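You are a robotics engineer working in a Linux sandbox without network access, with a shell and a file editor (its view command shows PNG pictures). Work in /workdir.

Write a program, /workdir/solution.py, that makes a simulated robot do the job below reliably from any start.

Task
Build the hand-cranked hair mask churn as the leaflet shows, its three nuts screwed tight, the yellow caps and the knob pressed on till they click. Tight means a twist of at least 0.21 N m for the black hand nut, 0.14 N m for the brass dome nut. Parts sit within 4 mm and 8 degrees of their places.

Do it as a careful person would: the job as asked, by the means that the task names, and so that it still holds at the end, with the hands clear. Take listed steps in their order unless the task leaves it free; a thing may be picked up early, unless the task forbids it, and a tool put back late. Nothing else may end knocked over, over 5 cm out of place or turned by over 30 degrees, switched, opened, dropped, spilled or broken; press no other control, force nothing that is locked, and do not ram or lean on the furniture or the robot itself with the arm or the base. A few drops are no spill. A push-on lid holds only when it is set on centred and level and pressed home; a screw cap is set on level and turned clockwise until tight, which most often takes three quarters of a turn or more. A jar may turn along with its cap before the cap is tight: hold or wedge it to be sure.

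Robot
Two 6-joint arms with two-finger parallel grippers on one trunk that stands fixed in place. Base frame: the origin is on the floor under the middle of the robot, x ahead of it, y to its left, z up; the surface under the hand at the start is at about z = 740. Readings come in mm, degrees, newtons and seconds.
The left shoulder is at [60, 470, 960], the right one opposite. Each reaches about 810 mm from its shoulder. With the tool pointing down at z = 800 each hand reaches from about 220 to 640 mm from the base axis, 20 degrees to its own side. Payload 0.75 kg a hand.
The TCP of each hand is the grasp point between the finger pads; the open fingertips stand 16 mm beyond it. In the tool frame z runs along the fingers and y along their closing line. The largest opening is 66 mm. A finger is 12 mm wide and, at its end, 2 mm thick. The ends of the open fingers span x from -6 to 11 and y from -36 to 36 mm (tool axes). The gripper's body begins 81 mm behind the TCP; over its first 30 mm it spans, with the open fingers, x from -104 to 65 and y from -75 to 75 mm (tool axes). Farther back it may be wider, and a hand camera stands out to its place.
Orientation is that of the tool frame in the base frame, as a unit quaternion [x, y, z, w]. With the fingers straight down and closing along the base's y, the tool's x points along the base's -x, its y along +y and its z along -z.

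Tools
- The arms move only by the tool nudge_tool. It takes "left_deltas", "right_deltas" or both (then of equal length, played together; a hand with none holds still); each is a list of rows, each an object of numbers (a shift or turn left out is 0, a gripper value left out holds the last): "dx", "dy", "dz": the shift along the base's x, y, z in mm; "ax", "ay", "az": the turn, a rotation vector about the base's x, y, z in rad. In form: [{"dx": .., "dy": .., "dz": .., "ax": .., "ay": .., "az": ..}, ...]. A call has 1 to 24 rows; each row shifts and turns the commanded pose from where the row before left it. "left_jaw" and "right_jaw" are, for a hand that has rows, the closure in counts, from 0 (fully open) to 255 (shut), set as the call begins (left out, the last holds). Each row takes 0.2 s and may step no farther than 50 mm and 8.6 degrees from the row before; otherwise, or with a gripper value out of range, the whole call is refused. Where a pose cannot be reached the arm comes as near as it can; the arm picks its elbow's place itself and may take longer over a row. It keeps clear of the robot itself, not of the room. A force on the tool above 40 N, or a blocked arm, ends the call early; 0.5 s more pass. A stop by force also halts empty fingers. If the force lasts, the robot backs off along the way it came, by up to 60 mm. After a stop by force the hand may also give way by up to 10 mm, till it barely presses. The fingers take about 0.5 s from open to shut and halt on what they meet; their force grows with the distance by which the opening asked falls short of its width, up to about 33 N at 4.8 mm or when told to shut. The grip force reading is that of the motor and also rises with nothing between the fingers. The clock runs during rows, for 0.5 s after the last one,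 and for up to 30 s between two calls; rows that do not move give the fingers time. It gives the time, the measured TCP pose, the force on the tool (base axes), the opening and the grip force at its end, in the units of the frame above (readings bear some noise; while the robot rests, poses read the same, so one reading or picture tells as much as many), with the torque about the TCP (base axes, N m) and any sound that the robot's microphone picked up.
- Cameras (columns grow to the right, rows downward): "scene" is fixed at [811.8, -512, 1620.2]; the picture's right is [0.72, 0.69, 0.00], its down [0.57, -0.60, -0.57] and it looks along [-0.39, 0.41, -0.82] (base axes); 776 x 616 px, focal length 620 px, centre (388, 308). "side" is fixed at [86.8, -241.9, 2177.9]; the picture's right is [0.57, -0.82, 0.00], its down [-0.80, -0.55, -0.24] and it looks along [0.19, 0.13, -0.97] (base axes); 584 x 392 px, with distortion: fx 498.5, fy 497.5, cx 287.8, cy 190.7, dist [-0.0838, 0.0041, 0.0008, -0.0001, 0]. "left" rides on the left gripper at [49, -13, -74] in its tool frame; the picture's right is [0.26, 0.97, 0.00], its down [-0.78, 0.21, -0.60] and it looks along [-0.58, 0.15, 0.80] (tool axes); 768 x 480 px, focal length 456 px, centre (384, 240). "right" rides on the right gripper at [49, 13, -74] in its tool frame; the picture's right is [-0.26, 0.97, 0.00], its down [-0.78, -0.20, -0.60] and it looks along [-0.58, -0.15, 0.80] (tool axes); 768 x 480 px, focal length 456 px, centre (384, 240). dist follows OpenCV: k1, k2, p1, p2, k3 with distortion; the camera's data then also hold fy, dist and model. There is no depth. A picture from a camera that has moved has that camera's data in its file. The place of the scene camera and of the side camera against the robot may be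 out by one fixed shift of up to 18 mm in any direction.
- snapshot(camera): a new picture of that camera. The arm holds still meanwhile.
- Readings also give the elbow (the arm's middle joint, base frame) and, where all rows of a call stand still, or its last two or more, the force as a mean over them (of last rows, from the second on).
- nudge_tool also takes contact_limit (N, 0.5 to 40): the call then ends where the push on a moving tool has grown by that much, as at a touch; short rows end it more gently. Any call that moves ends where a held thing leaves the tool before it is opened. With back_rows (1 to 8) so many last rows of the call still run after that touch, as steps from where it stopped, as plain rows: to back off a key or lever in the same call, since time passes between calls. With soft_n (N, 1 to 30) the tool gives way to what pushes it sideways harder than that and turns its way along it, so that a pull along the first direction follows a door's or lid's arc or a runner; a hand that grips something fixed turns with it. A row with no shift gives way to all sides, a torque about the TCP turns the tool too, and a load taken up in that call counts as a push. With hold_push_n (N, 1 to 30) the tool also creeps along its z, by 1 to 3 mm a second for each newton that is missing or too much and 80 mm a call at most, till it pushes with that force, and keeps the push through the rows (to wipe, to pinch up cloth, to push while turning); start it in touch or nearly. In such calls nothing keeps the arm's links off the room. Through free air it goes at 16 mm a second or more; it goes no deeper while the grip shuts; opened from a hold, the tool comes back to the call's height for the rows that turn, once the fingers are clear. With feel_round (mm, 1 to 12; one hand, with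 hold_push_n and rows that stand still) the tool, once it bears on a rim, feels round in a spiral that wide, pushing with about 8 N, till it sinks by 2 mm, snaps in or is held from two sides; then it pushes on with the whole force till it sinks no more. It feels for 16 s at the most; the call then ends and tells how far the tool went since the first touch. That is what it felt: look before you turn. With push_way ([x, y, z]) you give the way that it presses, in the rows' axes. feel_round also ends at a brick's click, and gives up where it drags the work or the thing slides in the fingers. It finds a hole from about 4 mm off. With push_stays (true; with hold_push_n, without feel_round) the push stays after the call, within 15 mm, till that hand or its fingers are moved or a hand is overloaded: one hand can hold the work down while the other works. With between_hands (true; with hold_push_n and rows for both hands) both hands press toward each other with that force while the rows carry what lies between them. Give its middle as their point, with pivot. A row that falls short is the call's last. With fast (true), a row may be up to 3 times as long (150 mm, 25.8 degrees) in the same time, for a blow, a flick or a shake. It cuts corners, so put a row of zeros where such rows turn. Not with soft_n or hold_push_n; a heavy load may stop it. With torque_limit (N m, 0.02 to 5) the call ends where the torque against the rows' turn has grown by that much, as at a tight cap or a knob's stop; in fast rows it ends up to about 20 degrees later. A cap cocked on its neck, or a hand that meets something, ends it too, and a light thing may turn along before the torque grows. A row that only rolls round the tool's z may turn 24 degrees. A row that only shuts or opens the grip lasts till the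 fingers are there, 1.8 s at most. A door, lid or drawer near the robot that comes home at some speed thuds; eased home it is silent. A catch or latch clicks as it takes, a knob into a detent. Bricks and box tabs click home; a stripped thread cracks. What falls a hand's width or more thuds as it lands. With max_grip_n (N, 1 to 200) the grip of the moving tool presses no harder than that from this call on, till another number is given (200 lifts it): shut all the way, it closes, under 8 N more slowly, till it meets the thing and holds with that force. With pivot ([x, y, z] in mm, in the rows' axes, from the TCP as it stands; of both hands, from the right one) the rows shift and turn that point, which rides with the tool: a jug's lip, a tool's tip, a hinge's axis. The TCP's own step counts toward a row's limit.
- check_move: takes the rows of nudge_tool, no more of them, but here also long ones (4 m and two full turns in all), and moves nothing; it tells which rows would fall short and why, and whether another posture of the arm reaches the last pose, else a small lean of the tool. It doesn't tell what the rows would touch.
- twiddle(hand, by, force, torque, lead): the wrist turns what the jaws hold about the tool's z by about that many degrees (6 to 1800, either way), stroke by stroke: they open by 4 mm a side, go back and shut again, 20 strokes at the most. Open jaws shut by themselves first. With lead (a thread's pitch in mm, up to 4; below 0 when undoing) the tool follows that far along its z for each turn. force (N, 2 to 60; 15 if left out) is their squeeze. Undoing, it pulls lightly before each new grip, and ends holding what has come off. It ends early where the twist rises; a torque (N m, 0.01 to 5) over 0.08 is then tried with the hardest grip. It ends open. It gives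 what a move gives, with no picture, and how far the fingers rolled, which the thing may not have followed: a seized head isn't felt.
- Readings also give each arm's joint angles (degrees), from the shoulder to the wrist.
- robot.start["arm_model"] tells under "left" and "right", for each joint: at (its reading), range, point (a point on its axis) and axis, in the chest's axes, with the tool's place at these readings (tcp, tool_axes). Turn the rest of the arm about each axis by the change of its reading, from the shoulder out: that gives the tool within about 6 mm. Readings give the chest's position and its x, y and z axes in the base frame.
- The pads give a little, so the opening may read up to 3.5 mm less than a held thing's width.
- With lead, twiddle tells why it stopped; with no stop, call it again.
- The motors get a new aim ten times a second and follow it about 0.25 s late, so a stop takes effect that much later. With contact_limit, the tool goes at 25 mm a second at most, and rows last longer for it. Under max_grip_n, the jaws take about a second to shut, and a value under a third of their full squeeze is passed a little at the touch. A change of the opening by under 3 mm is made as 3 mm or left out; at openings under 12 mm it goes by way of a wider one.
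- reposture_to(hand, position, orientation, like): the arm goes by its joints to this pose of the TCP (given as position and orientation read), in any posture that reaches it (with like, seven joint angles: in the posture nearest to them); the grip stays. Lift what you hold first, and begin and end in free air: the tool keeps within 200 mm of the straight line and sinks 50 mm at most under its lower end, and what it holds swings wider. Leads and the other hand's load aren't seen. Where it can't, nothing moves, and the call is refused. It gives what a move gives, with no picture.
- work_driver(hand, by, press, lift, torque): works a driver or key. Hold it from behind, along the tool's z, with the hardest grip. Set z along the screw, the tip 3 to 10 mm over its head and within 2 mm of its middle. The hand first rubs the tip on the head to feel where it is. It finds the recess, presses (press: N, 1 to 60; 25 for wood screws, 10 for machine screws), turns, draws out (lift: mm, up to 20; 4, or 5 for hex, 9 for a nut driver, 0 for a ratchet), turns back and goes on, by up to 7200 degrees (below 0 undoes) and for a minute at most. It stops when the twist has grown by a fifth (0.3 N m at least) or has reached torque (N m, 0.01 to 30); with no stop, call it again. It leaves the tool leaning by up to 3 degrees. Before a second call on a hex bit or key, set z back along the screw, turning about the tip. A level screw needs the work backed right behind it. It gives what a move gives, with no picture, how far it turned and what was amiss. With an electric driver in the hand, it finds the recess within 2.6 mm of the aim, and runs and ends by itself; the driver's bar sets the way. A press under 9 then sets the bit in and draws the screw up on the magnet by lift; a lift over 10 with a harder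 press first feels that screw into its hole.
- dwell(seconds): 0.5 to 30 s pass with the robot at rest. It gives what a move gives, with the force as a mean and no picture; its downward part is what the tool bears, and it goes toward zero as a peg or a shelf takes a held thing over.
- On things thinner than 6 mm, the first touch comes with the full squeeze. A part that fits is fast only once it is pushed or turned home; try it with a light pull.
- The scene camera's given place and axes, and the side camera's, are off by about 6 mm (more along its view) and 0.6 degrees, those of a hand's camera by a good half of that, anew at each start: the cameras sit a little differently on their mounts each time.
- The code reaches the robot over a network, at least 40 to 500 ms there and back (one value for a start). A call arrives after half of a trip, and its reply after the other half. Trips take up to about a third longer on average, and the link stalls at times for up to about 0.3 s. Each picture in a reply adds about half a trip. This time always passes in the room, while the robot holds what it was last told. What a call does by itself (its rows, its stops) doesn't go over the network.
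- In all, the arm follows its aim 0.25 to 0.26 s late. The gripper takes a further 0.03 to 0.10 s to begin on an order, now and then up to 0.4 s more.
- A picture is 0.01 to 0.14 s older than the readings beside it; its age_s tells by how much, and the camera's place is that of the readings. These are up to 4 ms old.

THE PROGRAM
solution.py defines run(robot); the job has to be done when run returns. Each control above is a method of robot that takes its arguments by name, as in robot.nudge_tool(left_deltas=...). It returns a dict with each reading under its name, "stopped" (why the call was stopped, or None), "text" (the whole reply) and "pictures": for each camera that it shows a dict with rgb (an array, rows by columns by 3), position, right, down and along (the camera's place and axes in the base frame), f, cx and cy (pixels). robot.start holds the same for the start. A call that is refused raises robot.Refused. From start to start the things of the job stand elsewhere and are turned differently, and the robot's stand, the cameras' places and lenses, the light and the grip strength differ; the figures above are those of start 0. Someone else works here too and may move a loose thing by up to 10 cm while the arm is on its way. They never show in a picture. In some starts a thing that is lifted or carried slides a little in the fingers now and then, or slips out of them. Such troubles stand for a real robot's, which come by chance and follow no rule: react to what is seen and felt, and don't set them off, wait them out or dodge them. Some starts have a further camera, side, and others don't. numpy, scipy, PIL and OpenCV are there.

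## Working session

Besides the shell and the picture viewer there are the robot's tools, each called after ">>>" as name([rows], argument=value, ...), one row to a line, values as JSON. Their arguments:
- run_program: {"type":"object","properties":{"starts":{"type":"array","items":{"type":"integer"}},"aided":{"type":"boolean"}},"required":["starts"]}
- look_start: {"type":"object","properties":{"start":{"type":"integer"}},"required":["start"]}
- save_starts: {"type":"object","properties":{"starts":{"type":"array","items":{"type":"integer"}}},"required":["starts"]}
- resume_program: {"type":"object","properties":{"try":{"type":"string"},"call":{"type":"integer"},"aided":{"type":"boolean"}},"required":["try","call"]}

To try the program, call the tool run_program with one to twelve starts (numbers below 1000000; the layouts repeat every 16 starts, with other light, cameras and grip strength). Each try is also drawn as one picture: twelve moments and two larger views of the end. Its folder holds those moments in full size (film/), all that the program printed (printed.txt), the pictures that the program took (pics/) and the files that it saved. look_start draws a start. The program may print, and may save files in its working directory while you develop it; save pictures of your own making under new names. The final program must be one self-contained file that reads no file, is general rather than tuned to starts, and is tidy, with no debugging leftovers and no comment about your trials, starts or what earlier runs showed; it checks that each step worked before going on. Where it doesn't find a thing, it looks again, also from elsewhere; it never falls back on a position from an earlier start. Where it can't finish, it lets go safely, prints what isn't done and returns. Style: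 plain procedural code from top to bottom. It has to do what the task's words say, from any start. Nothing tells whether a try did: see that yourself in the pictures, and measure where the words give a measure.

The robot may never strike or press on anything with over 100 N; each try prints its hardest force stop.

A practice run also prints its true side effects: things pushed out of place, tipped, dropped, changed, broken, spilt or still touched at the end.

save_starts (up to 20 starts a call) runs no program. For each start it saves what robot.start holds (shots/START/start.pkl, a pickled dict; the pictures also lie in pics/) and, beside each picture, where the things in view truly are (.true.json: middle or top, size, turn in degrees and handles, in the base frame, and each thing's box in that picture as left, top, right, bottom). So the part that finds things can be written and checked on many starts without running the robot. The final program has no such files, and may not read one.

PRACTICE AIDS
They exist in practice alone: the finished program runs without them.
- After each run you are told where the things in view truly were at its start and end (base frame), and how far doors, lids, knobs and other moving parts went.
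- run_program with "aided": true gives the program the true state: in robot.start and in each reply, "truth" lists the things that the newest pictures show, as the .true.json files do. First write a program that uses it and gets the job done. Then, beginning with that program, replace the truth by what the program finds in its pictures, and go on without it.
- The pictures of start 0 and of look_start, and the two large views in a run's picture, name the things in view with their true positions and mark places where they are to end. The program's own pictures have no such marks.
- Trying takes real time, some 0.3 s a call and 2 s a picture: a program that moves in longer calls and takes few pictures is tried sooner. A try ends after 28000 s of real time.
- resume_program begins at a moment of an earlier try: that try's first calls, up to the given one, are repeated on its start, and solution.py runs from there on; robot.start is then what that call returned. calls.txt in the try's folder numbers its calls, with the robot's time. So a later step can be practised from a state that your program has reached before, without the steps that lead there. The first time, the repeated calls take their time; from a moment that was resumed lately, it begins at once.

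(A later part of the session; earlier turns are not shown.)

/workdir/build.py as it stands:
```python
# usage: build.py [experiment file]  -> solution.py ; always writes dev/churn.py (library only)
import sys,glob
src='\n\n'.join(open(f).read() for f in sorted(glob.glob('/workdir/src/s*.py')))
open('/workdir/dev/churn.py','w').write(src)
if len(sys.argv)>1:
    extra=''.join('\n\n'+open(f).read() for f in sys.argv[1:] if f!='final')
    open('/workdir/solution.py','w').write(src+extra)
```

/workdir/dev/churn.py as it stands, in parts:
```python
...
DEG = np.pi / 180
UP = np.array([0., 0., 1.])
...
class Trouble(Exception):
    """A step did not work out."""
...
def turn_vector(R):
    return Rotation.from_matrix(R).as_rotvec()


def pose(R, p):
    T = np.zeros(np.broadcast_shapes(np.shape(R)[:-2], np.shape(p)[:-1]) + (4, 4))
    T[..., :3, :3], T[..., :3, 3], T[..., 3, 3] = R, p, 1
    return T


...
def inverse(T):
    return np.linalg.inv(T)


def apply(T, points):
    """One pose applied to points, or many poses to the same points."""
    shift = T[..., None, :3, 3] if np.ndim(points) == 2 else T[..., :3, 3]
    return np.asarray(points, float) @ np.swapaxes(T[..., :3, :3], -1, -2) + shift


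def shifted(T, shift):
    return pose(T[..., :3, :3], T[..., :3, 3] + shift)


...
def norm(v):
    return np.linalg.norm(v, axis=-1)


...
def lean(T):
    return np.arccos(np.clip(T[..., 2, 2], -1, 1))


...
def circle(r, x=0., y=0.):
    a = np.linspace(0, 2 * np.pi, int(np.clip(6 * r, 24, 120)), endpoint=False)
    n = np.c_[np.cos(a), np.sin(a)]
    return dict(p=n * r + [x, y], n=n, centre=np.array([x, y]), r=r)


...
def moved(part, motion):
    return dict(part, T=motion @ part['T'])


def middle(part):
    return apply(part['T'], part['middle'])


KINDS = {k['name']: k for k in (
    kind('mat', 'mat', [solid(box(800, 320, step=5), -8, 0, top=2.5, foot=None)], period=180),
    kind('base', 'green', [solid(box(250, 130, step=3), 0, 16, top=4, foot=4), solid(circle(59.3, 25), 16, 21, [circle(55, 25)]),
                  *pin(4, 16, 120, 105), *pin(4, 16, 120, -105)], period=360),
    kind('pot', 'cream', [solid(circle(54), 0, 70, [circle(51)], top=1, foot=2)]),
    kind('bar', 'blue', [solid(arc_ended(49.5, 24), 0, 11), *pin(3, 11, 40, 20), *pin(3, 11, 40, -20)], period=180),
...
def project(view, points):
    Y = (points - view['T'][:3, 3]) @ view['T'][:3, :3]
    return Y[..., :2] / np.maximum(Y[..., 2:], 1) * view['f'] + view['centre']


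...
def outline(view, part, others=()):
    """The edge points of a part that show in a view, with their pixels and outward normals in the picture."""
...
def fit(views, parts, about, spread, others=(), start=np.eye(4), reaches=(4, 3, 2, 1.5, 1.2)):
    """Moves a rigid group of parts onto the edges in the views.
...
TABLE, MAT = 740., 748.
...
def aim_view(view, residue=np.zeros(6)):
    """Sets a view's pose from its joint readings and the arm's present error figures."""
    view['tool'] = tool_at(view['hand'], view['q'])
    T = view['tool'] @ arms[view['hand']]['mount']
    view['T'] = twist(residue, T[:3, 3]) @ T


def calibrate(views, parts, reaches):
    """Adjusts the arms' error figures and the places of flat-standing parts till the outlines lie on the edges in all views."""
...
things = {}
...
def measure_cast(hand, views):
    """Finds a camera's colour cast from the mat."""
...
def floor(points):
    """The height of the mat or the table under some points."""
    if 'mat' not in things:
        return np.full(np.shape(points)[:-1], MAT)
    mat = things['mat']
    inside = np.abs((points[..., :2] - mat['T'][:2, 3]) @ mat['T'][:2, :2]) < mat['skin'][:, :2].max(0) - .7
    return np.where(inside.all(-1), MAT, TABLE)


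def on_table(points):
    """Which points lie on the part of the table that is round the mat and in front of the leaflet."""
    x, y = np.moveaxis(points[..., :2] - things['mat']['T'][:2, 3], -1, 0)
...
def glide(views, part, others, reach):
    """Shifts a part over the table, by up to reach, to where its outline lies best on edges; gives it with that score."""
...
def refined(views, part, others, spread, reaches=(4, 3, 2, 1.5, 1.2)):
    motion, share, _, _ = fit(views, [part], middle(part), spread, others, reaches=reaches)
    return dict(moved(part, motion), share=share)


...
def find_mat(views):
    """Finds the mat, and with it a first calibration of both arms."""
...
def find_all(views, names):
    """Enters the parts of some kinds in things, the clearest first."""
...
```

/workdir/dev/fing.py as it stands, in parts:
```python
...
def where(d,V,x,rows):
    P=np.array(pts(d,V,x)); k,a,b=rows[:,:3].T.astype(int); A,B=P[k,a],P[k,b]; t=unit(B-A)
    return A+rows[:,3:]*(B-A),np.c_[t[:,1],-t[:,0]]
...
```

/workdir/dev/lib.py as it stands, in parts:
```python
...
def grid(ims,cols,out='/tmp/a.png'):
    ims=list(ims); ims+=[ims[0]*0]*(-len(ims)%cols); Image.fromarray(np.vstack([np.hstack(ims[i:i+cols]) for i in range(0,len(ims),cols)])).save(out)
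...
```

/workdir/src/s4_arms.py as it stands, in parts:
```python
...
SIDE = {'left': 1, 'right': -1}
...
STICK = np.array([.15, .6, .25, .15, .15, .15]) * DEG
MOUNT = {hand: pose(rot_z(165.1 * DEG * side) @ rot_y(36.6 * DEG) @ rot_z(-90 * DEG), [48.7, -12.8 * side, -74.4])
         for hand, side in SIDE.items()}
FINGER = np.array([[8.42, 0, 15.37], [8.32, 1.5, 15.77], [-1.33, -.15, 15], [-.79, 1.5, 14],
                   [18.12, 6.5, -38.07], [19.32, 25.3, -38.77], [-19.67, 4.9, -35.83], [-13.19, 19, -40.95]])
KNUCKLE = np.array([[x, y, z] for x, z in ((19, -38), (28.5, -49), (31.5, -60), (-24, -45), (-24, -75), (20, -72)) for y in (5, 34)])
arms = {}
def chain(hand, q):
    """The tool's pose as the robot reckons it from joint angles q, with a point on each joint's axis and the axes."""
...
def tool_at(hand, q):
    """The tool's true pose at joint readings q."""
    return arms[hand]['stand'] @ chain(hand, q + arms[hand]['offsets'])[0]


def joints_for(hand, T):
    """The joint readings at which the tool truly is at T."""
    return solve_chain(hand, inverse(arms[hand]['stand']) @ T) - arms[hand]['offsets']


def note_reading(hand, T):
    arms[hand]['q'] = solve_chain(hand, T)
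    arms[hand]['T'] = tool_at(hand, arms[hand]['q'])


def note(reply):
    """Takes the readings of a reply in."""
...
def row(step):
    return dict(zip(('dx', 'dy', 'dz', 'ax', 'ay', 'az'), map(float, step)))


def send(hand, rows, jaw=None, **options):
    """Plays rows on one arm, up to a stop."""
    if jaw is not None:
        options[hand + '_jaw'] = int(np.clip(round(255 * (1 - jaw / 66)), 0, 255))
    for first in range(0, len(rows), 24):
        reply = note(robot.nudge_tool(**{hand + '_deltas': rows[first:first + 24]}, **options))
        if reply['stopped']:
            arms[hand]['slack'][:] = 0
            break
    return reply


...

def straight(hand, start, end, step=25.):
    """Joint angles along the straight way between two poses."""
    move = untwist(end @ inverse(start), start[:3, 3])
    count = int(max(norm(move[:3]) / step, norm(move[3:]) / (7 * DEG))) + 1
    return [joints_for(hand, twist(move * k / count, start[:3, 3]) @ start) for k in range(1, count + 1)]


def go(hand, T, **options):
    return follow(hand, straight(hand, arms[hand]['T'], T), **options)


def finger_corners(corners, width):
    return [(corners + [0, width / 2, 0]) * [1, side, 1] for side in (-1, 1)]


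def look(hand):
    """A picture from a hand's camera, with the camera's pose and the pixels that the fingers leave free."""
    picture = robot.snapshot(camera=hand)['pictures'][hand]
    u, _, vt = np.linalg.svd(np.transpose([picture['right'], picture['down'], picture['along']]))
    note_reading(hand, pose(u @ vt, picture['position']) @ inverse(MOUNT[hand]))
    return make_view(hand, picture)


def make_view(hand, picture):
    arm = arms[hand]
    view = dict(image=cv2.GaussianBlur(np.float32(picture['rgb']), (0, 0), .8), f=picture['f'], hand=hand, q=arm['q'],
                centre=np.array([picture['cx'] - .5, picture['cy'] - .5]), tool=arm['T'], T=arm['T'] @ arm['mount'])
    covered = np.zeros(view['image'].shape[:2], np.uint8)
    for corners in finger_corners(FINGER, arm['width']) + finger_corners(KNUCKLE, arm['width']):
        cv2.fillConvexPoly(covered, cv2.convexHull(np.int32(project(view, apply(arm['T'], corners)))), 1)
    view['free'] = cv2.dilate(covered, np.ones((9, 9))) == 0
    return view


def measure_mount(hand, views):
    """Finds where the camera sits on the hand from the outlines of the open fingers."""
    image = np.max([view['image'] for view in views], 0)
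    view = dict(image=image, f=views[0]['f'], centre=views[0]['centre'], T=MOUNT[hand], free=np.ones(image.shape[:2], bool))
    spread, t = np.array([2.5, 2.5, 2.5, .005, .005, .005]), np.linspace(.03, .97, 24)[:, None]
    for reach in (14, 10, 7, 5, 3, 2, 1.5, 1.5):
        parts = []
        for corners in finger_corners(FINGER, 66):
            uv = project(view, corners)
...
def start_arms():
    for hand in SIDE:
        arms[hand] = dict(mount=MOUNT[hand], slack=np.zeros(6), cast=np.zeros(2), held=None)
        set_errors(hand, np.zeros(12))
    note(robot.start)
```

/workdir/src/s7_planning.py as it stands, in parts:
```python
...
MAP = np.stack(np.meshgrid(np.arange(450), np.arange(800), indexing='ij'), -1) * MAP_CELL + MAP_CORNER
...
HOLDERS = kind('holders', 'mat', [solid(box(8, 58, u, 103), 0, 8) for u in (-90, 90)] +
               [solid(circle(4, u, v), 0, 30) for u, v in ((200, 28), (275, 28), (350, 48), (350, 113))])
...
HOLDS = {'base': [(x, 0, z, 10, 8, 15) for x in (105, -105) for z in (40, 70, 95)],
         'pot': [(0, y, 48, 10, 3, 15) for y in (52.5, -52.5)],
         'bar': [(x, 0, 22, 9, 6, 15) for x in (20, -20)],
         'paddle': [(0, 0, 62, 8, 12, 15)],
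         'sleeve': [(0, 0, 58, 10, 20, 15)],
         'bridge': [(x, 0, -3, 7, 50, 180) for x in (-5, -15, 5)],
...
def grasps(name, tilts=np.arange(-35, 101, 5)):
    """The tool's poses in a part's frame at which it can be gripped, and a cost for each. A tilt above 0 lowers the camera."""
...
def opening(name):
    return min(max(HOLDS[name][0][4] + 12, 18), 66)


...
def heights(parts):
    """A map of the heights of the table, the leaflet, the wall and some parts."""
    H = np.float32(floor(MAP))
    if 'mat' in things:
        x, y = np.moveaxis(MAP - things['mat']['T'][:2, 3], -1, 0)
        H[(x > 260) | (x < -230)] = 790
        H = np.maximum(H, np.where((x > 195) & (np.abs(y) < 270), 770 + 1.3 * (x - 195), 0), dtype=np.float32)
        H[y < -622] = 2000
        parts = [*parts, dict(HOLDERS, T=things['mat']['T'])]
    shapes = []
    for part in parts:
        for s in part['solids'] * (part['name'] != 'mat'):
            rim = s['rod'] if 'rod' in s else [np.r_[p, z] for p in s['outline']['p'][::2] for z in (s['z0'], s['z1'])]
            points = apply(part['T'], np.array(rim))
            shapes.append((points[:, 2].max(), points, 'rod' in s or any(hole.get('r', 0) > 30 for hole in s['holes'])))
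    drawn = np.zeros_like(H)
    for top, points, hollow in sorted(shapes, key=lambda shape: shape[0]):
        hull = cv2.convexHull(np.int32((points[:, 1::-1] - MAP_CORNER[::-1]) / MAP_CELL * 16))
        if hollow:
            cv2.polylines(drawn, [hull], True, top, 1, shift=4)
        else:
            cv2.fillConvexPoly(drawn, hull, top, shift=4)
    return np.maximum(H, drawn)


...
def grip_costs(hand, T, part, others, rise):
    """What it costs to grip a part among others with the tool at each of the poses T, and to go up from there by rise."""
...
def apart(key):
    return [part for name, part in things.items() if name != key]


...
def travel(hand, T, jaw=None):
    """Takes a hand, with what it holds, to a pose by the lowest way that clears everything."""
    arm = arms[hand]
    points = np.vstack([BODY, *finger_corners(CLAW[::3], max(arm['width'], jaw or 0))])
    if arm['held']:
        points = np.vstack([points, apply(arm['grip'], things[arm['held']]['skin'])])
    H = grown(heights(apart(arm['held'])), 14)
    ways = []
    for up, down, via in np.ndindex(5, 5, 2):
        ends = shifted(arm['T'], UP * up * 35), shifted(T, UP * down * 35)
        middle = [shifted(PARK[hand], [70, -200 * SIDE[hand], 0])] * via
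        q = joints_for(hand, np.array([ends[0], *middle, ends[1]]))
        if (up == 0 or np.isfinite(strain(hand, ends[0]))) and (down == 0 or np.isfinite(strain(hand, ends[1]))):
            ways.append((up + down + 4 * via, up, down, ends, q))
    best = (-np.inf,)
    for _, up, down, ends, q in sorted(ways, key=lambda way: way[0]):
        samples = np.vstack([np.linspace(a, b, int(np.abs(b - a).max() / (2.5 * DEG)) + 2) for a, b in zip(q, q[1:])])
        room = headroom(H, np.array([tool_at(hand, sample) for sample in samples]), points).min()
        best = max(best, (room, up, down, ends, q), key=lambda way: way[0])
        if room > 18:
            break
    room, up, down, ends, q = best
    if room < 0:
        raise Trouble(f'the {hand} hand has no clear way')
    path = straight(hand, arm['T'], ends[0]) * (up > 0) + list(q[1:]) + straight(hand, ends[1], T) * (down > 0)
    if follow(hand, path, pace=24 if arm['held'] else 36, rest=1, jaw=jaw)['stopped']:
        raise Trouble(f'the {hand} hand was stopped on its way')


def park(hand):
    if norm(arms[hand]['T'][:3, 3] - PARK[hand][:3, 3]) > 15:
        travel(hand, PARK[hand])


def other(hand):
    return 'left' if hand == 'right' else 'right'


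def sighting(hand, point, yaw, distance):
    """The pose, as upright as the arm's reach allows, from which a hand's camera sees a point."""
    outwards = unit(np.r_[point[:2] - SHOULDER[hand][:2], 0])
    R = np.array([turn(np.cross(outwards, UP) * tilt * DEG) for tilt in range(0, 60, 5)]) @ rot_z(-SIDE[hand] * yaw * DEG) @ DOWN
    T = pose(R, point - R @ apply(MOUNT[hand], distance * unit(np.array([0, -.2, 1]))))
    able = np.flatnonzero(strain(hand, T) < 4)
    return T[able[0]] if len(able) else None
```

```bash
cd /workdir && python3 - <<'E'
s=open('src/s4_arms.py').read()
a=s.index('def send('); b=s.index('def straight(')
s=s[:a]+'''def send(rows, jaw=None, **options):
    """Plays the rows of one hand or both, up to a stop."""
    if jaw is not None:
        options.update({hand + '_jaw': int(np.clip(round(255 * (1 - jaw / 66)), 0, 255)) for hand in rows})
    for first in range(0, max(map(len, rows.values())), 24):
        reply = note(robot.nudge_tool(**{hand + '_deltas': rows[hand][first:first + 24] for hand in rows}, **options))
        if reply['stopped']:
            for hand in rows:
                arms[hand]['slack'] = np.zeros(6)
            break
    return reply


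def set_jaw(hand, width, **options):
    return send({hand: [row([0])]}, jaw=width, **options)


def rows_along(hand, path, pace):
    """The rows that lead an arm through a list of joint readings, each joint's aim ahead by what its friction takes."""
    q, lead = arms[hand]['q'], np.zeros(6)
    aim, rows = chain(hand, q + arms[hand]['slack'])[0], []
    for goal in path:
        travel = norm(tool_at(hand, goal)[:3, 3] - tool_at(hand, q)[:3, 3])
        count = int(max(travel / pace, np.abs((goal - q) * [1, 1, 1, 1, 1, .7]).sum() / (7.5 * DEG))) + 1
        step = (goal - q) / count
        for _ in range(count):
            q, lead = q + step, np.clip(lead + step / (.1 * DEG), -1, 1)
            T = chain(hand, q + STICK * lead)[0]
            move = np.r_[T[:3, 3] - aim[:3, 3], turn_vector(T[:3, :3] @ aim[:3, :3].T)]
            pieces = int(max(norm(move[:3]) / 48, norm(move[3:]) / (8.4 * DEG))) + 1
            rows += [row(move / pieces)] * pieces
            aim = T
    return rows, STICK * lead


def follow(paths, pace=30., rest=0, touching=False, **options):
    """Leads one arm or both along paths of joint readings, and keeps track of how far their aims lie from where they are."""
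    before = {hand: arms[hand]['q'] for hand in paths}
    plans = {hand: rows_along(hand, path, pace) for hand, path in paths.items()}
    length = max(len(rows) for rows, _ in plans.values()) + rest
    reply = send({hand: rows + [row([0])] * (length - len(rows)) for hand, (rows, _) in plans.items()}, **options)
    for hand, (_, lead) in plans.items():
        arm, behind = arms[hand], paths[hand][-1] - arms[hand]['q']
        if touching and not reply['stopped']:
            arm['slack'] = lead + behind
        elif not reply['stopped']:
            arm['slack'] = np.clip(lead + behind * (np.abs(arm['q'] - before[hand]) < 1.5 * DEG), -1.3 * STICK, 1.3 * STICK)
    return reply


'''+s[b:]
s=s.replace("return follow(hand, straight(hand, arms[hand]['T'], T), **options)","return follow({hand: straight(hand, arms[hand]['T'], T)}, **options)")
a=s.index('def look('); b=s.index('def measure_mount(')
s=s[:a]+'''def look(hand):
    """A picture from a hand's camera, with the camera's pose."""
    picture = robot.snapshot(camera=hand)['pictures'][hand]
    u, _, vt = np.linalg.svd(np.transpose([picture['right'], picture['down'], picture['along']]))
    note_reading(hand, pose(u @ vt, picture['position']) @ inverse(MOUNT[hand]))
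    return make_view(hand, picture)


def make_view(hand, picture):
    arm = arms[hand]
    view = dict(image=cv2.GaussianBlur(np.float32(picture['rgb']), (0, 0), .8), f=picture['f'], hand=hand, q=arm['q'],
                centre=np.array([picture['cx'] - .5, picture['cy'] - .5]), tool=arm['T'], T=arm['T'] @ arm['mount'])
    mask_fingers(view, arm['width'])
    return view


def mask_fingers(view, width):
    """Marks the pixels of a view that the fingers leave free."""
    covered = np.zeros(view['image'].shape[:2], np.uint8)
    for corners in finger_corners(FINGER, width) + finger_corners(KNUCKLE, width):
        cv2.fillConvexPoly(covered, cv2.convexHull(np.int32(project(view, apply(view['tool'], corners)))), 1)
    view['free'] = cv2.dilate(covered, np.ones((9, 9))) == 0


'''+s[b:]
open('src/s4_arms.py','w').write(s)
s=open('src/s7_planning.py').read()
s=s.replace("if follow(hand, path, pace=","if follow({hand: path}, pace=")
s=s.replace("""    H = np.float32(floor(MAP))
    if 'mat' in things:
        x, y = np.moveaxis(MAP - things['mat']['T'][:2, 3], -1, 0)
        H[(x > 260) | (x < -230)] = 790
        H = np.maximum(H, np.where((x > 195) & (np.abs(y) < 270), 770 + 1.3 * (x - 195), 0), dtype=np.float32)
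        H[y < -622] = 2000
        parts = [*parts, dict(HOLDERS, T=things['mat']['T'])]
    shapes = []
    for part in parts:
""","""    if 'mat' not in things:
        return np.full(MAP.shape[:2], MAT + 122, np.float32)
    x, y = np.moveaxis(MAP - things['mat']['T'][:2, 3], -1, 0)
    H = np.where((x > 260) | (x < -230), TABLE + 50, floor(MAP))
    H = np.where((x > 195) & (np.abs(y) < 270), TABLE + 30 + 1.3 * (x - 195), H)
    H = np.float32(np.where(y < -622, 2000, H))
    shapes = []
    for part in (*parts, dict(HOLDERS, T=things['mat']['T'])):
""")
open('src/s7_planning.py','w').write(s)
E
cat > src/s8_handling.py <<'E'
# ---------------------------------------------------------------- looking round

# Points to look at, for the left hand and mirrored for the right, each with the tool's yaw in degrees.
SURVEY = ((330, 430, 15), (330, 270, 15), (330, 100, 15), (450, 20, -20), (500, 0, 100), (560, 120, 50), (570, 280, 15),
          (570, 440, 15), (440, 360, -50), (430, 230, 110))


def views_of(hand, sights, distance):
    views = []
    for point, yaw in sights:
        T = sighting(hand, point, yaw, distance)
        if T is not None:
            travel(hand, T, jaw=66)
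            views.append(look(hand))
    return views


def survey():
    """Looks the table over with both hands, calibrates them and finds the parts."""
    views = []
    for hand in SIDE:
        park(hand)
    for hand, side in SIDE.items():
        own = views_of(hand, [(np.array([x, y * side, MAT]), yaw) for x, y, yaw in SURVEY], 320)
        park(hand)
        measure_mount(hand, own)
        for view in own:
            aim_view(view)
            mask_fingers(view, 66)
        measure_cast(hand, own)
        views += own
    things['mat'] = find_mat(views)
    for names in (('base', 'bridge'), ('pot', 'bar', 'big gear', 'sleeve'), ('knob', 'bush', 'cap', 'dome nut', 'nut', 'gear')):
        find_all(views, names)
        calibrate(views, [part for part in things.values() if lean(part['T']) < DEG], (6, 5, 4, 3, 2, 2, 1.5))
    find_all(views, ('crank', 'paddle', 'collar'))
    for hand, arm in arms.items():
        arm['T'] = tool_at(hand, arm['q'])


# ---------------------------------------------------------------- handling

CLOSE = (9, 7, 5, 3, 2, 1.5)


def backed(T, distance):
    return shifted(T, -distance * T[:3, 2])


def arrive(hand, T, within, tries=3, **options):
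    """Goes to a pose, and again while the readings put the tool farther from it than the bounds along x, y and z."""
    for _ in range(tries):
        reply = go(hand, T, **options)
        if reply['stopped'] or (np.abs(arms[hand]['T'][:3, 3] - T[:3, 3]) < within).all():
            break
    return reply


def seen(view, key):
    """Fits a loose part to a close view; tells whether it still is about where it was."""
    part, others = things[key], apart(key)
    give = .01 + .04 * (lean(part['T']) > DEG)
    fits = [refined([view], guess, others, [3, 3, .5, give, give, .05], CLOSE) for guess in (part, glide([view], part, others, 6)[1])]
    best = max(fits, key=lambda guess: guess['share'])
    if best['share'] > .35:
        things[key] = best
    return best['share'] > .35


def pick(key, hand, grasp):
    arm, name = arms[hand], things[key]['name']
    park(other(hand))
    travel(hand, backed(things[key]['T'] @ grasp, 60), jaw=66)
    before = things[key]['T']
    if not seen(look(hand), key):
        raise Trouble(f'the {key} is not where it was')
    T = things[key]['T'] @ grasp
    go(hand, backed(T, 25), jaw=opening(name))
    arrive(hand, T, [2, 2, 1.3], pace=10)
    set_jaw(hand, 0)
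    if abs(arm['width'] + 2 - HOLDS[name][0][4]) > 4:
        raise Trouble(f'the {key} is not between the fingers')
    grip = inverse(arm['T']) @ things[key]['T']
    centre = apply(grip, grasp[:3, 3])
    arm.update(held=key, grip=shifted(grip, [0, -centre[1], 0]))
    go(hand, shifted(arm['T'], UP * 50), pace=12)


def check_grip(view):
    """Fits the held part to a view of its hand."""
    arm = arms[view['hand']]
    part = dict(things[arm['held']], T=arm['grip'])
    own = dict(view, T=arm['mount'])
    motion, share, count, _ = fit([own], [part], np.array([3., 0, 10]), [1.5, .5, 1.5, .02, .04, .03], reaches=CLOSE)
    arm['grip'] = motion @ arm['grip']
    things[arm['held']]['T'] = view['tool'] @ arm['grip']
    return share


def check_churn(view):
    """Fits the parts that are in place, as one, to a view."""
    keys = [key for key, part in things.items() if part.get('placed')]
    motion, share, count, _ = fit([view], [things[key] for key in keys], middle(things['base']), [2, 2, .7, .002, .002, .015],
                                  [part for key, part in things.items() if key not in keys], reaches=CLOSE)
    for key in keys:
        things[key] = moved(things[key], motion)
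    return share


def release(hand, rise):
    arm = arms[hand]
    key = arm['held']
    things[key]['T'] = arm['T'] @ arm['grip']
    set_jaw(hand, opening(things[key]['name']))
    arm['held'] = None
    go(hand, shifted(arm['T'], UP * rise), pace=15)
E
cat > dev/hook.py <<'E'
import pickle as _pickle, time as _time
from PIL import Image as _Image
np.set_printoptions(linewidth=220, suppress=True, precision=1)
LOG = []
TAG = ['']
CALLS = [0]
LAST = {}
def log(*a):
    with open('log.txt', 'a') as f: print(CALLS[0], *a, file=f)
def say(*a):
    log(*a); print(CALLS[0], *a)
class Counted:
    def __init__(self, r): self.r, self.start, self.Refused = r, r.start, r.Refused
    def __getattr__(self, name):
        def call(**kw):
            rep = getattr(self.r, name)(**kw); CALLS[0] += 1
            if name != 'snapshot':
                LAST.update(rep)
                hs = [h for h in SIDE if h + '_deltas' in kw or kw.get('hand') == h] or list(SIDE)
                opts = {k: (len(v) if k.endswith('deltas') else v) for k, v in kw.items()}
                extra = [l for l in rep['text'].split('\n') if not l.startswith(('left_', 'right_', 'chest', 'clock'))]
                log(' ', name, opts, f"t={rep['clock']:.0f}", *[f"{h[0]} p={np.array(rep[h + '_position'])} F={np.array(rep[h + '_contact_force'])} w={rep[h + '_width']} g={rep[h + '_grasp_force']}" for h in hs], rep['stopped'] or '', ' '.join(extra)[:600])
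            return rep
        return call
_make_view = make_view
def make_view(hand, picture):
    v = _make_view(hand, picture); a = arms[hand]; v['n'] = len(LOG); v['call'] = CALLS[0]
    LOG.append(dict(hand=hand, read=a['q'].copy(), width=a['width'], tag=TAG[0], errors=a['errors'].copy(), mount=a['mount'].copy(), slack=a['slack'].copy(), call=CALLS[0], state=state()))
    _pickle.dump(LOG, open('looks.pkl', 'wb'))
    return v
def state():
    return dict(things={k: {a: (b.copy() if a == 'T' else b) for a, b in p.items() if a == 'name' or a not in KINDS[p['name']]} for k, p in things.items()}, arms={h: dict(a) for h, a in arms.items()}, calls=CALLS[0])
def save(tag):
    _pickle.dump(state(), open(f"state_{tag.replace(' ', '_')}.pkl", 'wb')); say('saved', tag, f"t={LAST.get('clock', 0):.0f}")
def load(path):
    s = _pickle.load(open('/workdir/runs/' + path, 'rb')); things.update({k: dict(KINDS[p['name']], **p) for k, p in s['things'].items()}); arms.update(s['arms']); CALLS[0] = s['calls']
def begin(r):
    global robot
    robot = Counted(r)
def show(v, tag, keys=None):
    im = ((np.clip(v['image'], 0, 255) / 255.) ** .7 * 255).astype(np.uint8); ps = [p for p in things.values()]
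    for k, p in things.items():
        if k != 'mat' and (keys is None or k in keys):
            for u in outline(v, p, ps)['uv'][::2]: cv2.circle(im, tuple(np.round(u * 8).astype(int)), 5, (255, 0, 255), -1, cv2.LINE_AA, 3)
    cv2.putText(im, f"{v['call']} {tag}", (5, 20), 0, .6, (255, 255, 0), 2)
    _Image.fromarray(im).save(f"v{v['call']:04d}.jpg", quality=88)
def rel(A, B):
    """A against B: shift and turn in degrees"""
    return f"{A[:3, 3] - B[:3, 3]} {turn_vector(A[:3, :3] @ B[:3, :3].T) / DEG}"
_seen = seen
def seen(view, key):
    T = things[key]['T']; ok = _seen(view, key); log('seen', key, ok, round(things[key].get('share', 0), 2), rel(things[key]['T'], T)); show(view, 'seen ' + key); return ok
_check_grip = check_grip
def check_grip(view):
    G = arms[view['hand']]['grip']; s = _check_grip(view); log('grip', np.round(s, 2), rel(arms[view['hand']]['grip'], G)); show(view, 'grip'); return s
_check_churn = check_churn
def check_churn(view):
    T = things['base']['T']; s = _check_churn(view); log('churn', np.round(s, 2), rel(things['base']['T'], T)); show(view, 'churn'); return s
E
cat > dev/x15.py <<'E'
def run(r):
    begin(r); start_arms(); TAG[0]='survey'; survey(); TAG[0]=''
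    say({k:round(p.get('score',0),2) for k,p in things.items()}); save('survey')
    base=things['base']; base['placed']=True
    G,own=grasps('base'); grip={}
    for h in SIDE:
        T=base['T']@G; c=own+grip_costs(h,T,base,apart('base'),50); i=c.argmin(); grip[h]=G[i]; say(h,c[i],G[i][:3,3],G[i][:3,2])
        travel(h,backed(T[i],60),jaw=66); check_churn(look(h)); T=things['base']['T']@G[i]
        go(h,backed(T,25),jaw=opening('base')); arrive(h,T,[2,2,2],pace=10); set_jaw(h,0)
    save('gripped')
    B=things['base']['T']; goal=shifted(B,[-25,-45,0]); start={h:arms[h]['T'] for h in SIDE}
    for a,b in ((0,.5),(.5,1)):
        follow({h:[joints_for(h,shifted(start[h],np.array([-25,-45,0])*t)) for t in np.linspace(a,b,9)[1:]] for h in SIDE},touching=True,rest=2)
        say([ (arms[h]['T'][:3,3]-start[h][:3,3],arms[h]['force']) for h in SIDE])
    things['base']['T']=shifted(B,np.mean([arms[h]['T'][:3,3]-start[h][:3,3] for h in SIDE],0))
    for h in SIDE: set_jaw(h,30)
    for h in SIDE: go(h,backed(arms[h]['T'],80),jaw=66); check_churn(look(h))
    for h in SIDE: park(h)
    save('dragged')
E
python3 build.py dev/hook.py dev/x15.py
```

```text
(no output)
```

>>> run_program(starts=[1])

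```text
start 1: the program ran to its end; ended at 173 s after 70 calls; force stops 0; side effects: none; picture: runs/014_start1/film.png
truly, at the start (base frame, mm): churn base middle [493.0, 10.0, 808.0], turned -90.0 degrees; enamel pot middle [550.0, 232.0, 783.0], turned -90.0 degrees; pivot bar middle [435.0, 402.0, 768.0], turned -178.0 degrees; wire paddle middle [447.0, 187.0, 800.0], turned -49.0 degrees; black sleeve middle [408.0, 360.0, 789.0], turned -90.0 degrees; brass bush middle [369.0, 225.0, 755.0], turned 34.0 degrees; small gear middle [587.0, -359.0, 754.0], turned 159.0 degrees; wire paddle middle [615.0, 427.0, 792.0], turned -40.0 degrees; black sleeve middle [343.0, 360.0, 789.0], turned -90.0 degrees; brass bush middle [417.0, 298.0, 755.0], turned 119.0 degrees; small gear middle [457.0, -399.0, 752.0], turned -47.0 degrees; green bridge middle [353.0, 10.0, 791.0], turned -90.0 degrees; steel collar middle [484.0, -195.0, 752.0], turned 77.0 degrees; big gear middle [583.0, -204.0, 770.0], turned 151.0 degrees; crank arm middle [403.0, -195.0, 761.0], turned -90.0 degrees; yellow shaft cap middle [324.0, -403.0, 749.0], turned -4.0 degrees
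truly, at the end (base frame, mm): churn base middle [471.0, -24.0, 808.0], turned -94.0 degrees; enamel pot middle [550.0, 231.0, 783.0], turned -90.0 degrees; pivot bar middle [435.0, 401.0, 768.0], turned -178.0 degrees; wire paddle middle [447.0, 186.0, 800.0], turned -49.0 degrees; black sleeve middle [408.0, 359.0, 789.0], turned -90.0 degrees; brass bush middle [369.0, 224.0, 755.0], turned 34.0 degrees; small gear middle [587.0, -360.0, 754.0], turned 159.0 degrees; wire paddle middle [615.0, 427.0, 792.0], turned -40.0 degrees; black sleeve middle [343.0, 359.0, 789.0], turned -90.0 degrees; brass bush middle [417.0, 297.0, 755.0], turned 119.0 degrees; small gear middle [457.0, -400.0, 752.0], turned -47.0 degrees; green bridge middle [353.0, 9.0, 791.0], turned -90.0 degrees; steel collar middle [484.0, -196.0, 752.0], turned 77.0 degrees; big gear middle [582.0, -205.0, 770.0], turned 151.0 degrees; crank arm middle [403.0, -195.0, 761.0], turned -90.0 degrees; yellow shaft cap middle [324.0, -403.0, 749.0], turned -4.0 degrees
46 {'mat': 0, 'bridge': np.float64(0.79), 'base': np.float64(0.71), 'sleeve': np.float64(0.91), 'sleeve 2': np.float64(0.87), 'big gear': np.float64(0.78), 'bar': np.float64(0.77), 'pot': np.float64(0.71), 'knob': np.float64(0.84), 'gear': np.float64(0.83), 'gear 2': np.float64(0.82), 'cap': np.float64(0.8), 'bush': np.float64(0.75), 'dome nut': np.float64(0.74), 'cap 2': np.float64(0.71), 'bush 2': np.float64(0.7), 'nut': np.float64(0.62), 'nut 2': np.float64(0.62), 'collar': np.float64(0.86), 'paddle': np.float64(0.72), 'crank': np.float64(0.69), 'paddle 2': np.float64(0.65)}
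46 saved survey t=98
46 left 0.15179240176788886 [104.5  -1.9  56.7] [-0.  -0.2 -1. ]
53 right 0.08175716267246198 [-103.6   -1.4   56.7] [ 0.1 -0.1 -1. ]
59 saved gripped t=149
60 [(array([ -4.8, -12.4,  -0.3]), array([-4. ,  7.3,  3.2])), (array([-15. , -13.1,  -0.2]), array([ 9.4, 13.3, -3.6]))]
61 [(array([-15.3, -33.9,  -0.7]), array([-4. ,  7.5,  2.8])), (array([-29.1, -34.4,  -0.1]), array([ 8.6, 10.8, -5.2]))]
70 saved dragged t=172
```

```bash
cd /workdir/runs/014_start1; tail -n +27 log.txt | cut -c1-330; python3 - <<'E'
import sys; sys.path.insert(0,'/workdir/dev')
from lib import *
grid([np.array(Image.open(f)) for f in sorted(glob.glob('v*.jpg'))],2)
E
```

```text
46 {'mat': 0, 'bridge': np.float64(0.79), 'base': np.float64(0.71), 'sleeve': np.float64(0.91), 'sleeve 2': np.float64(0.87), 'big gear': np.float64(0.78), 'bar': np.float64(0.77), 'pot': np.float64(0.71), 'knob': np.float64(0.84), 'gear': np.float64(0.83), 'gear 2': np.float64(0.82), 'cap': np.float64(0.8), 'bush': np.float64(0
46 saved survey t=98
46 left 0.15179240176788886 [104.5  -1.9  56.7] [-0.  -0.2 -1. ]
47   nudge_tool {'left_deltas': 24, 'left_jaw': 0} t=133 l p=[484.2 116.8 858.2] F=[ 0.4 -0.2  1.9] w=65.9 g=0.1  left joints allow a turn about the tool's z of: [200.0, -140.0]
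48   nudge_tool {'left_deltas': 1, 'left_jaw': 0} t=134 l p=[484.1 116.8 857.8] F=[ 1.2 -0.4  2.1] w=65.9 g=0.0  left joints allow a turn about the tool's z of: [200.0, -140.0]
49 churn 0.65 [-0.3  0.2  0.1] [-0.  -0.  -0.1]
50   nudge_tool {'left_deltas': 2, 'left_jaw': 178} t=136 l p=[490.  113.7 830.3] F=[-5.2  5.1  1. ] w=19.5 g=0.1  left joints allow a turn about the tool's z of: [200.0, -140.0]
51   nudge_tool {'left_deltas': 3} t=137 l p=[494.  111.5 810.5] F=[-2.2  2.7  1.9] w=19.5 g=0.1  left joints allow a turn about the tool's z of: [200.0, -140.0]
52   nudge_tool {'left_deltas': 1} t=138 l p=[493.2 112.3 806.7] F=[-3.4  3.3  1.6] w=19.5 g=0.0  left joints allow a turn about the tool's z of: [200.0, -140.0]
53   nudge_tool {'left_deltas': 1, 'left_jaw': 255} t=139 l p=[493.1 112.  806.6] F=[-1.7  0.6  2.7] w=7.4 g=32.9  left joints allow a turn about the tool's z of: [200.0, -140.0]
53 right 0.08175716267246198 [-103.6   -1.4   56.7] [ 0.1 -0.1 -1. ]
54   nudge_tool {'right_deltas': 24, 'right_jaw': 0} t=145 r p=[ 484.  -100.3  855.2] F=[-5.8 -4.5 -0.1] w=65.9 g=0.1  right joints allow a turn about the tool's z of: [180.0, -170.0]
55   nudge_tool {'right_deltas': 1, 'right_jaw': 0} t=145 r p=[484.4 -99.9 855.2] F=[-6.5 -4.8  0.2] w=65.9 g=0.1  right joints allow a turn about the tool's z of: [180.0, -170.0]
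56 churn 0.67 [ 0.4 -0.3 -0.4] [0. 0. 0.]
57   nudge_tool {'right_deltas': 2, 'right_jaw': 178} t=147 r p=[491.  -93.6 832.5] F=[-5.4 -4.7  1.1] w=19.5 g=0.1  right joints allow a turn about the tool's z of: [170.0, -170.0]
58   nudge_tool {'right_deltas': 4} t=148 r p=[494.7 -91.3 807. ] F=[-5.5 -5.1  0.1] w=19.5 g=0.0  right joints allow a turn about the tool's z of: [170.0, -170.0]
59   nudge_tool {'right_deltas': 1, 'right_jaw': 255} t=149 r p=[494.  -90.1 807.1] F=[-7.9 -6.9  3. ] w=7.4 g=33.2  right joints allow a turn about the tool's z of: [170.0, -170.0]
59 saved gripped t=149
60   nudge_tool {'left_deltas': 10, 'right_deltas': 10} t=152 l p=[488.3  99.4 806.2] F=[-4.   7.3  3.2] w=7.7 g=33.0 r p=[ 478.9 -103.2  806.9] F=[ 9.4 13.3 -3.6] w=7.4 g=33.2  left joints allow a turn about the tool's z of: [210.0, -140.0] right joints allow a turn about the tool's z of: [180.0, -170.0]
60 [(array([ -4.8, -12.4,  -0.3]), array([-4. ,  7.3,  3.2])), (array([-15. , -13.1,  -0.2]), array([ 9.4, 13.3, -3.6]))]
61   nudge_tool {'left_deltas': 10, 'right_deltas': 10} t=154 l p=[477.7  77.9 805.7] F=[-4.   7.5  2.8] w=7.4 g=33.0 r p=[ 464.8 -124.6  806.9] F=[ 8.6 10.8 -5.2] w=7.4 g=32.8  left joints allow a turn about the tool's z of: [210.0, -140.0] right joints allow a turn about the tool's z of: [180.0, -170.0]
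61 [(array([-15.3, -33.9,  -0.7]), array([-4. ,  7.5,  2.8])), (array([-29.1, -34.4,  -0.1]), array([ 8.6, 10.8, -5.2]))]
62   nudge_tool {'left_deltas': 1, 'left_jaw': 139} t=156 l p=[477.6  77.8 805.8] F=[ 2.  -1.5  0.9] w=29.4 g=0.0  left joints allow a turn about the tool's z of: [210.0, -140.0]
63   nudge_tool {'right_deltas': 1, 'right_jaw': 139} t=157 r p=[ 469.9 -134.9  805.5] F=[ 4.4  4.  -3.3] w=29.4 g=0.0  right joints allow a turn about the tool's z of: [180.0, -170.0]
64   nudge_tool {'left_deltas': 4, 'left_jaw': 0} t=159 l p=[463.9  80.5 876.4] F=[ 1.  -0.6 -2.9] w=65.6 g=0.1  left joints allow a turn about the tool's z of: [210.0, -140.0]
65 churn 0.46 [1.4 0.4 0.4] [-0.  -0.  -0.2]
66   nudge_tool {'right_deltas': 4, 'right_jaw': 0} t=160 r p=[ 456.3 -135.5  882.1] F=[ 0.5  1.2 -4.4] w=65.6 g=0.1  right joints allow a turn about the tool's z of: [180.0, -170.0]
67 churn 0.41 [0.1 0.2 0.4] [ 0.  -0.  -0.5]
68   nudge_tool {'left_deltas': 24} t=166 l p=[ 295.8  394.6 1093.5] F=[ 3.6 -1.8  1.1] w=65.6 g=0.0  left joints allow a turn about the tool's z of: [190.0, -150.0]
69   nudge_tool {'left_deltas': 3} t=167 l p=[ 295.7  395.5 1058.2] F=[ 0.7 -0.5  2.5] w=65.6 g=0.0  left joints allow a turn about the tool's z of: [190.0, -150.0]
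70   nudge_tool {'right_deltas': 22} t=172 r p=[ 297.8 -395.  1053.3] F=[3.6 2.  1.6] w=65.6 g=0.0  right joints allow a turn about the tool's z of: [150.0, -190.0]
70 saved dragged t=172
```

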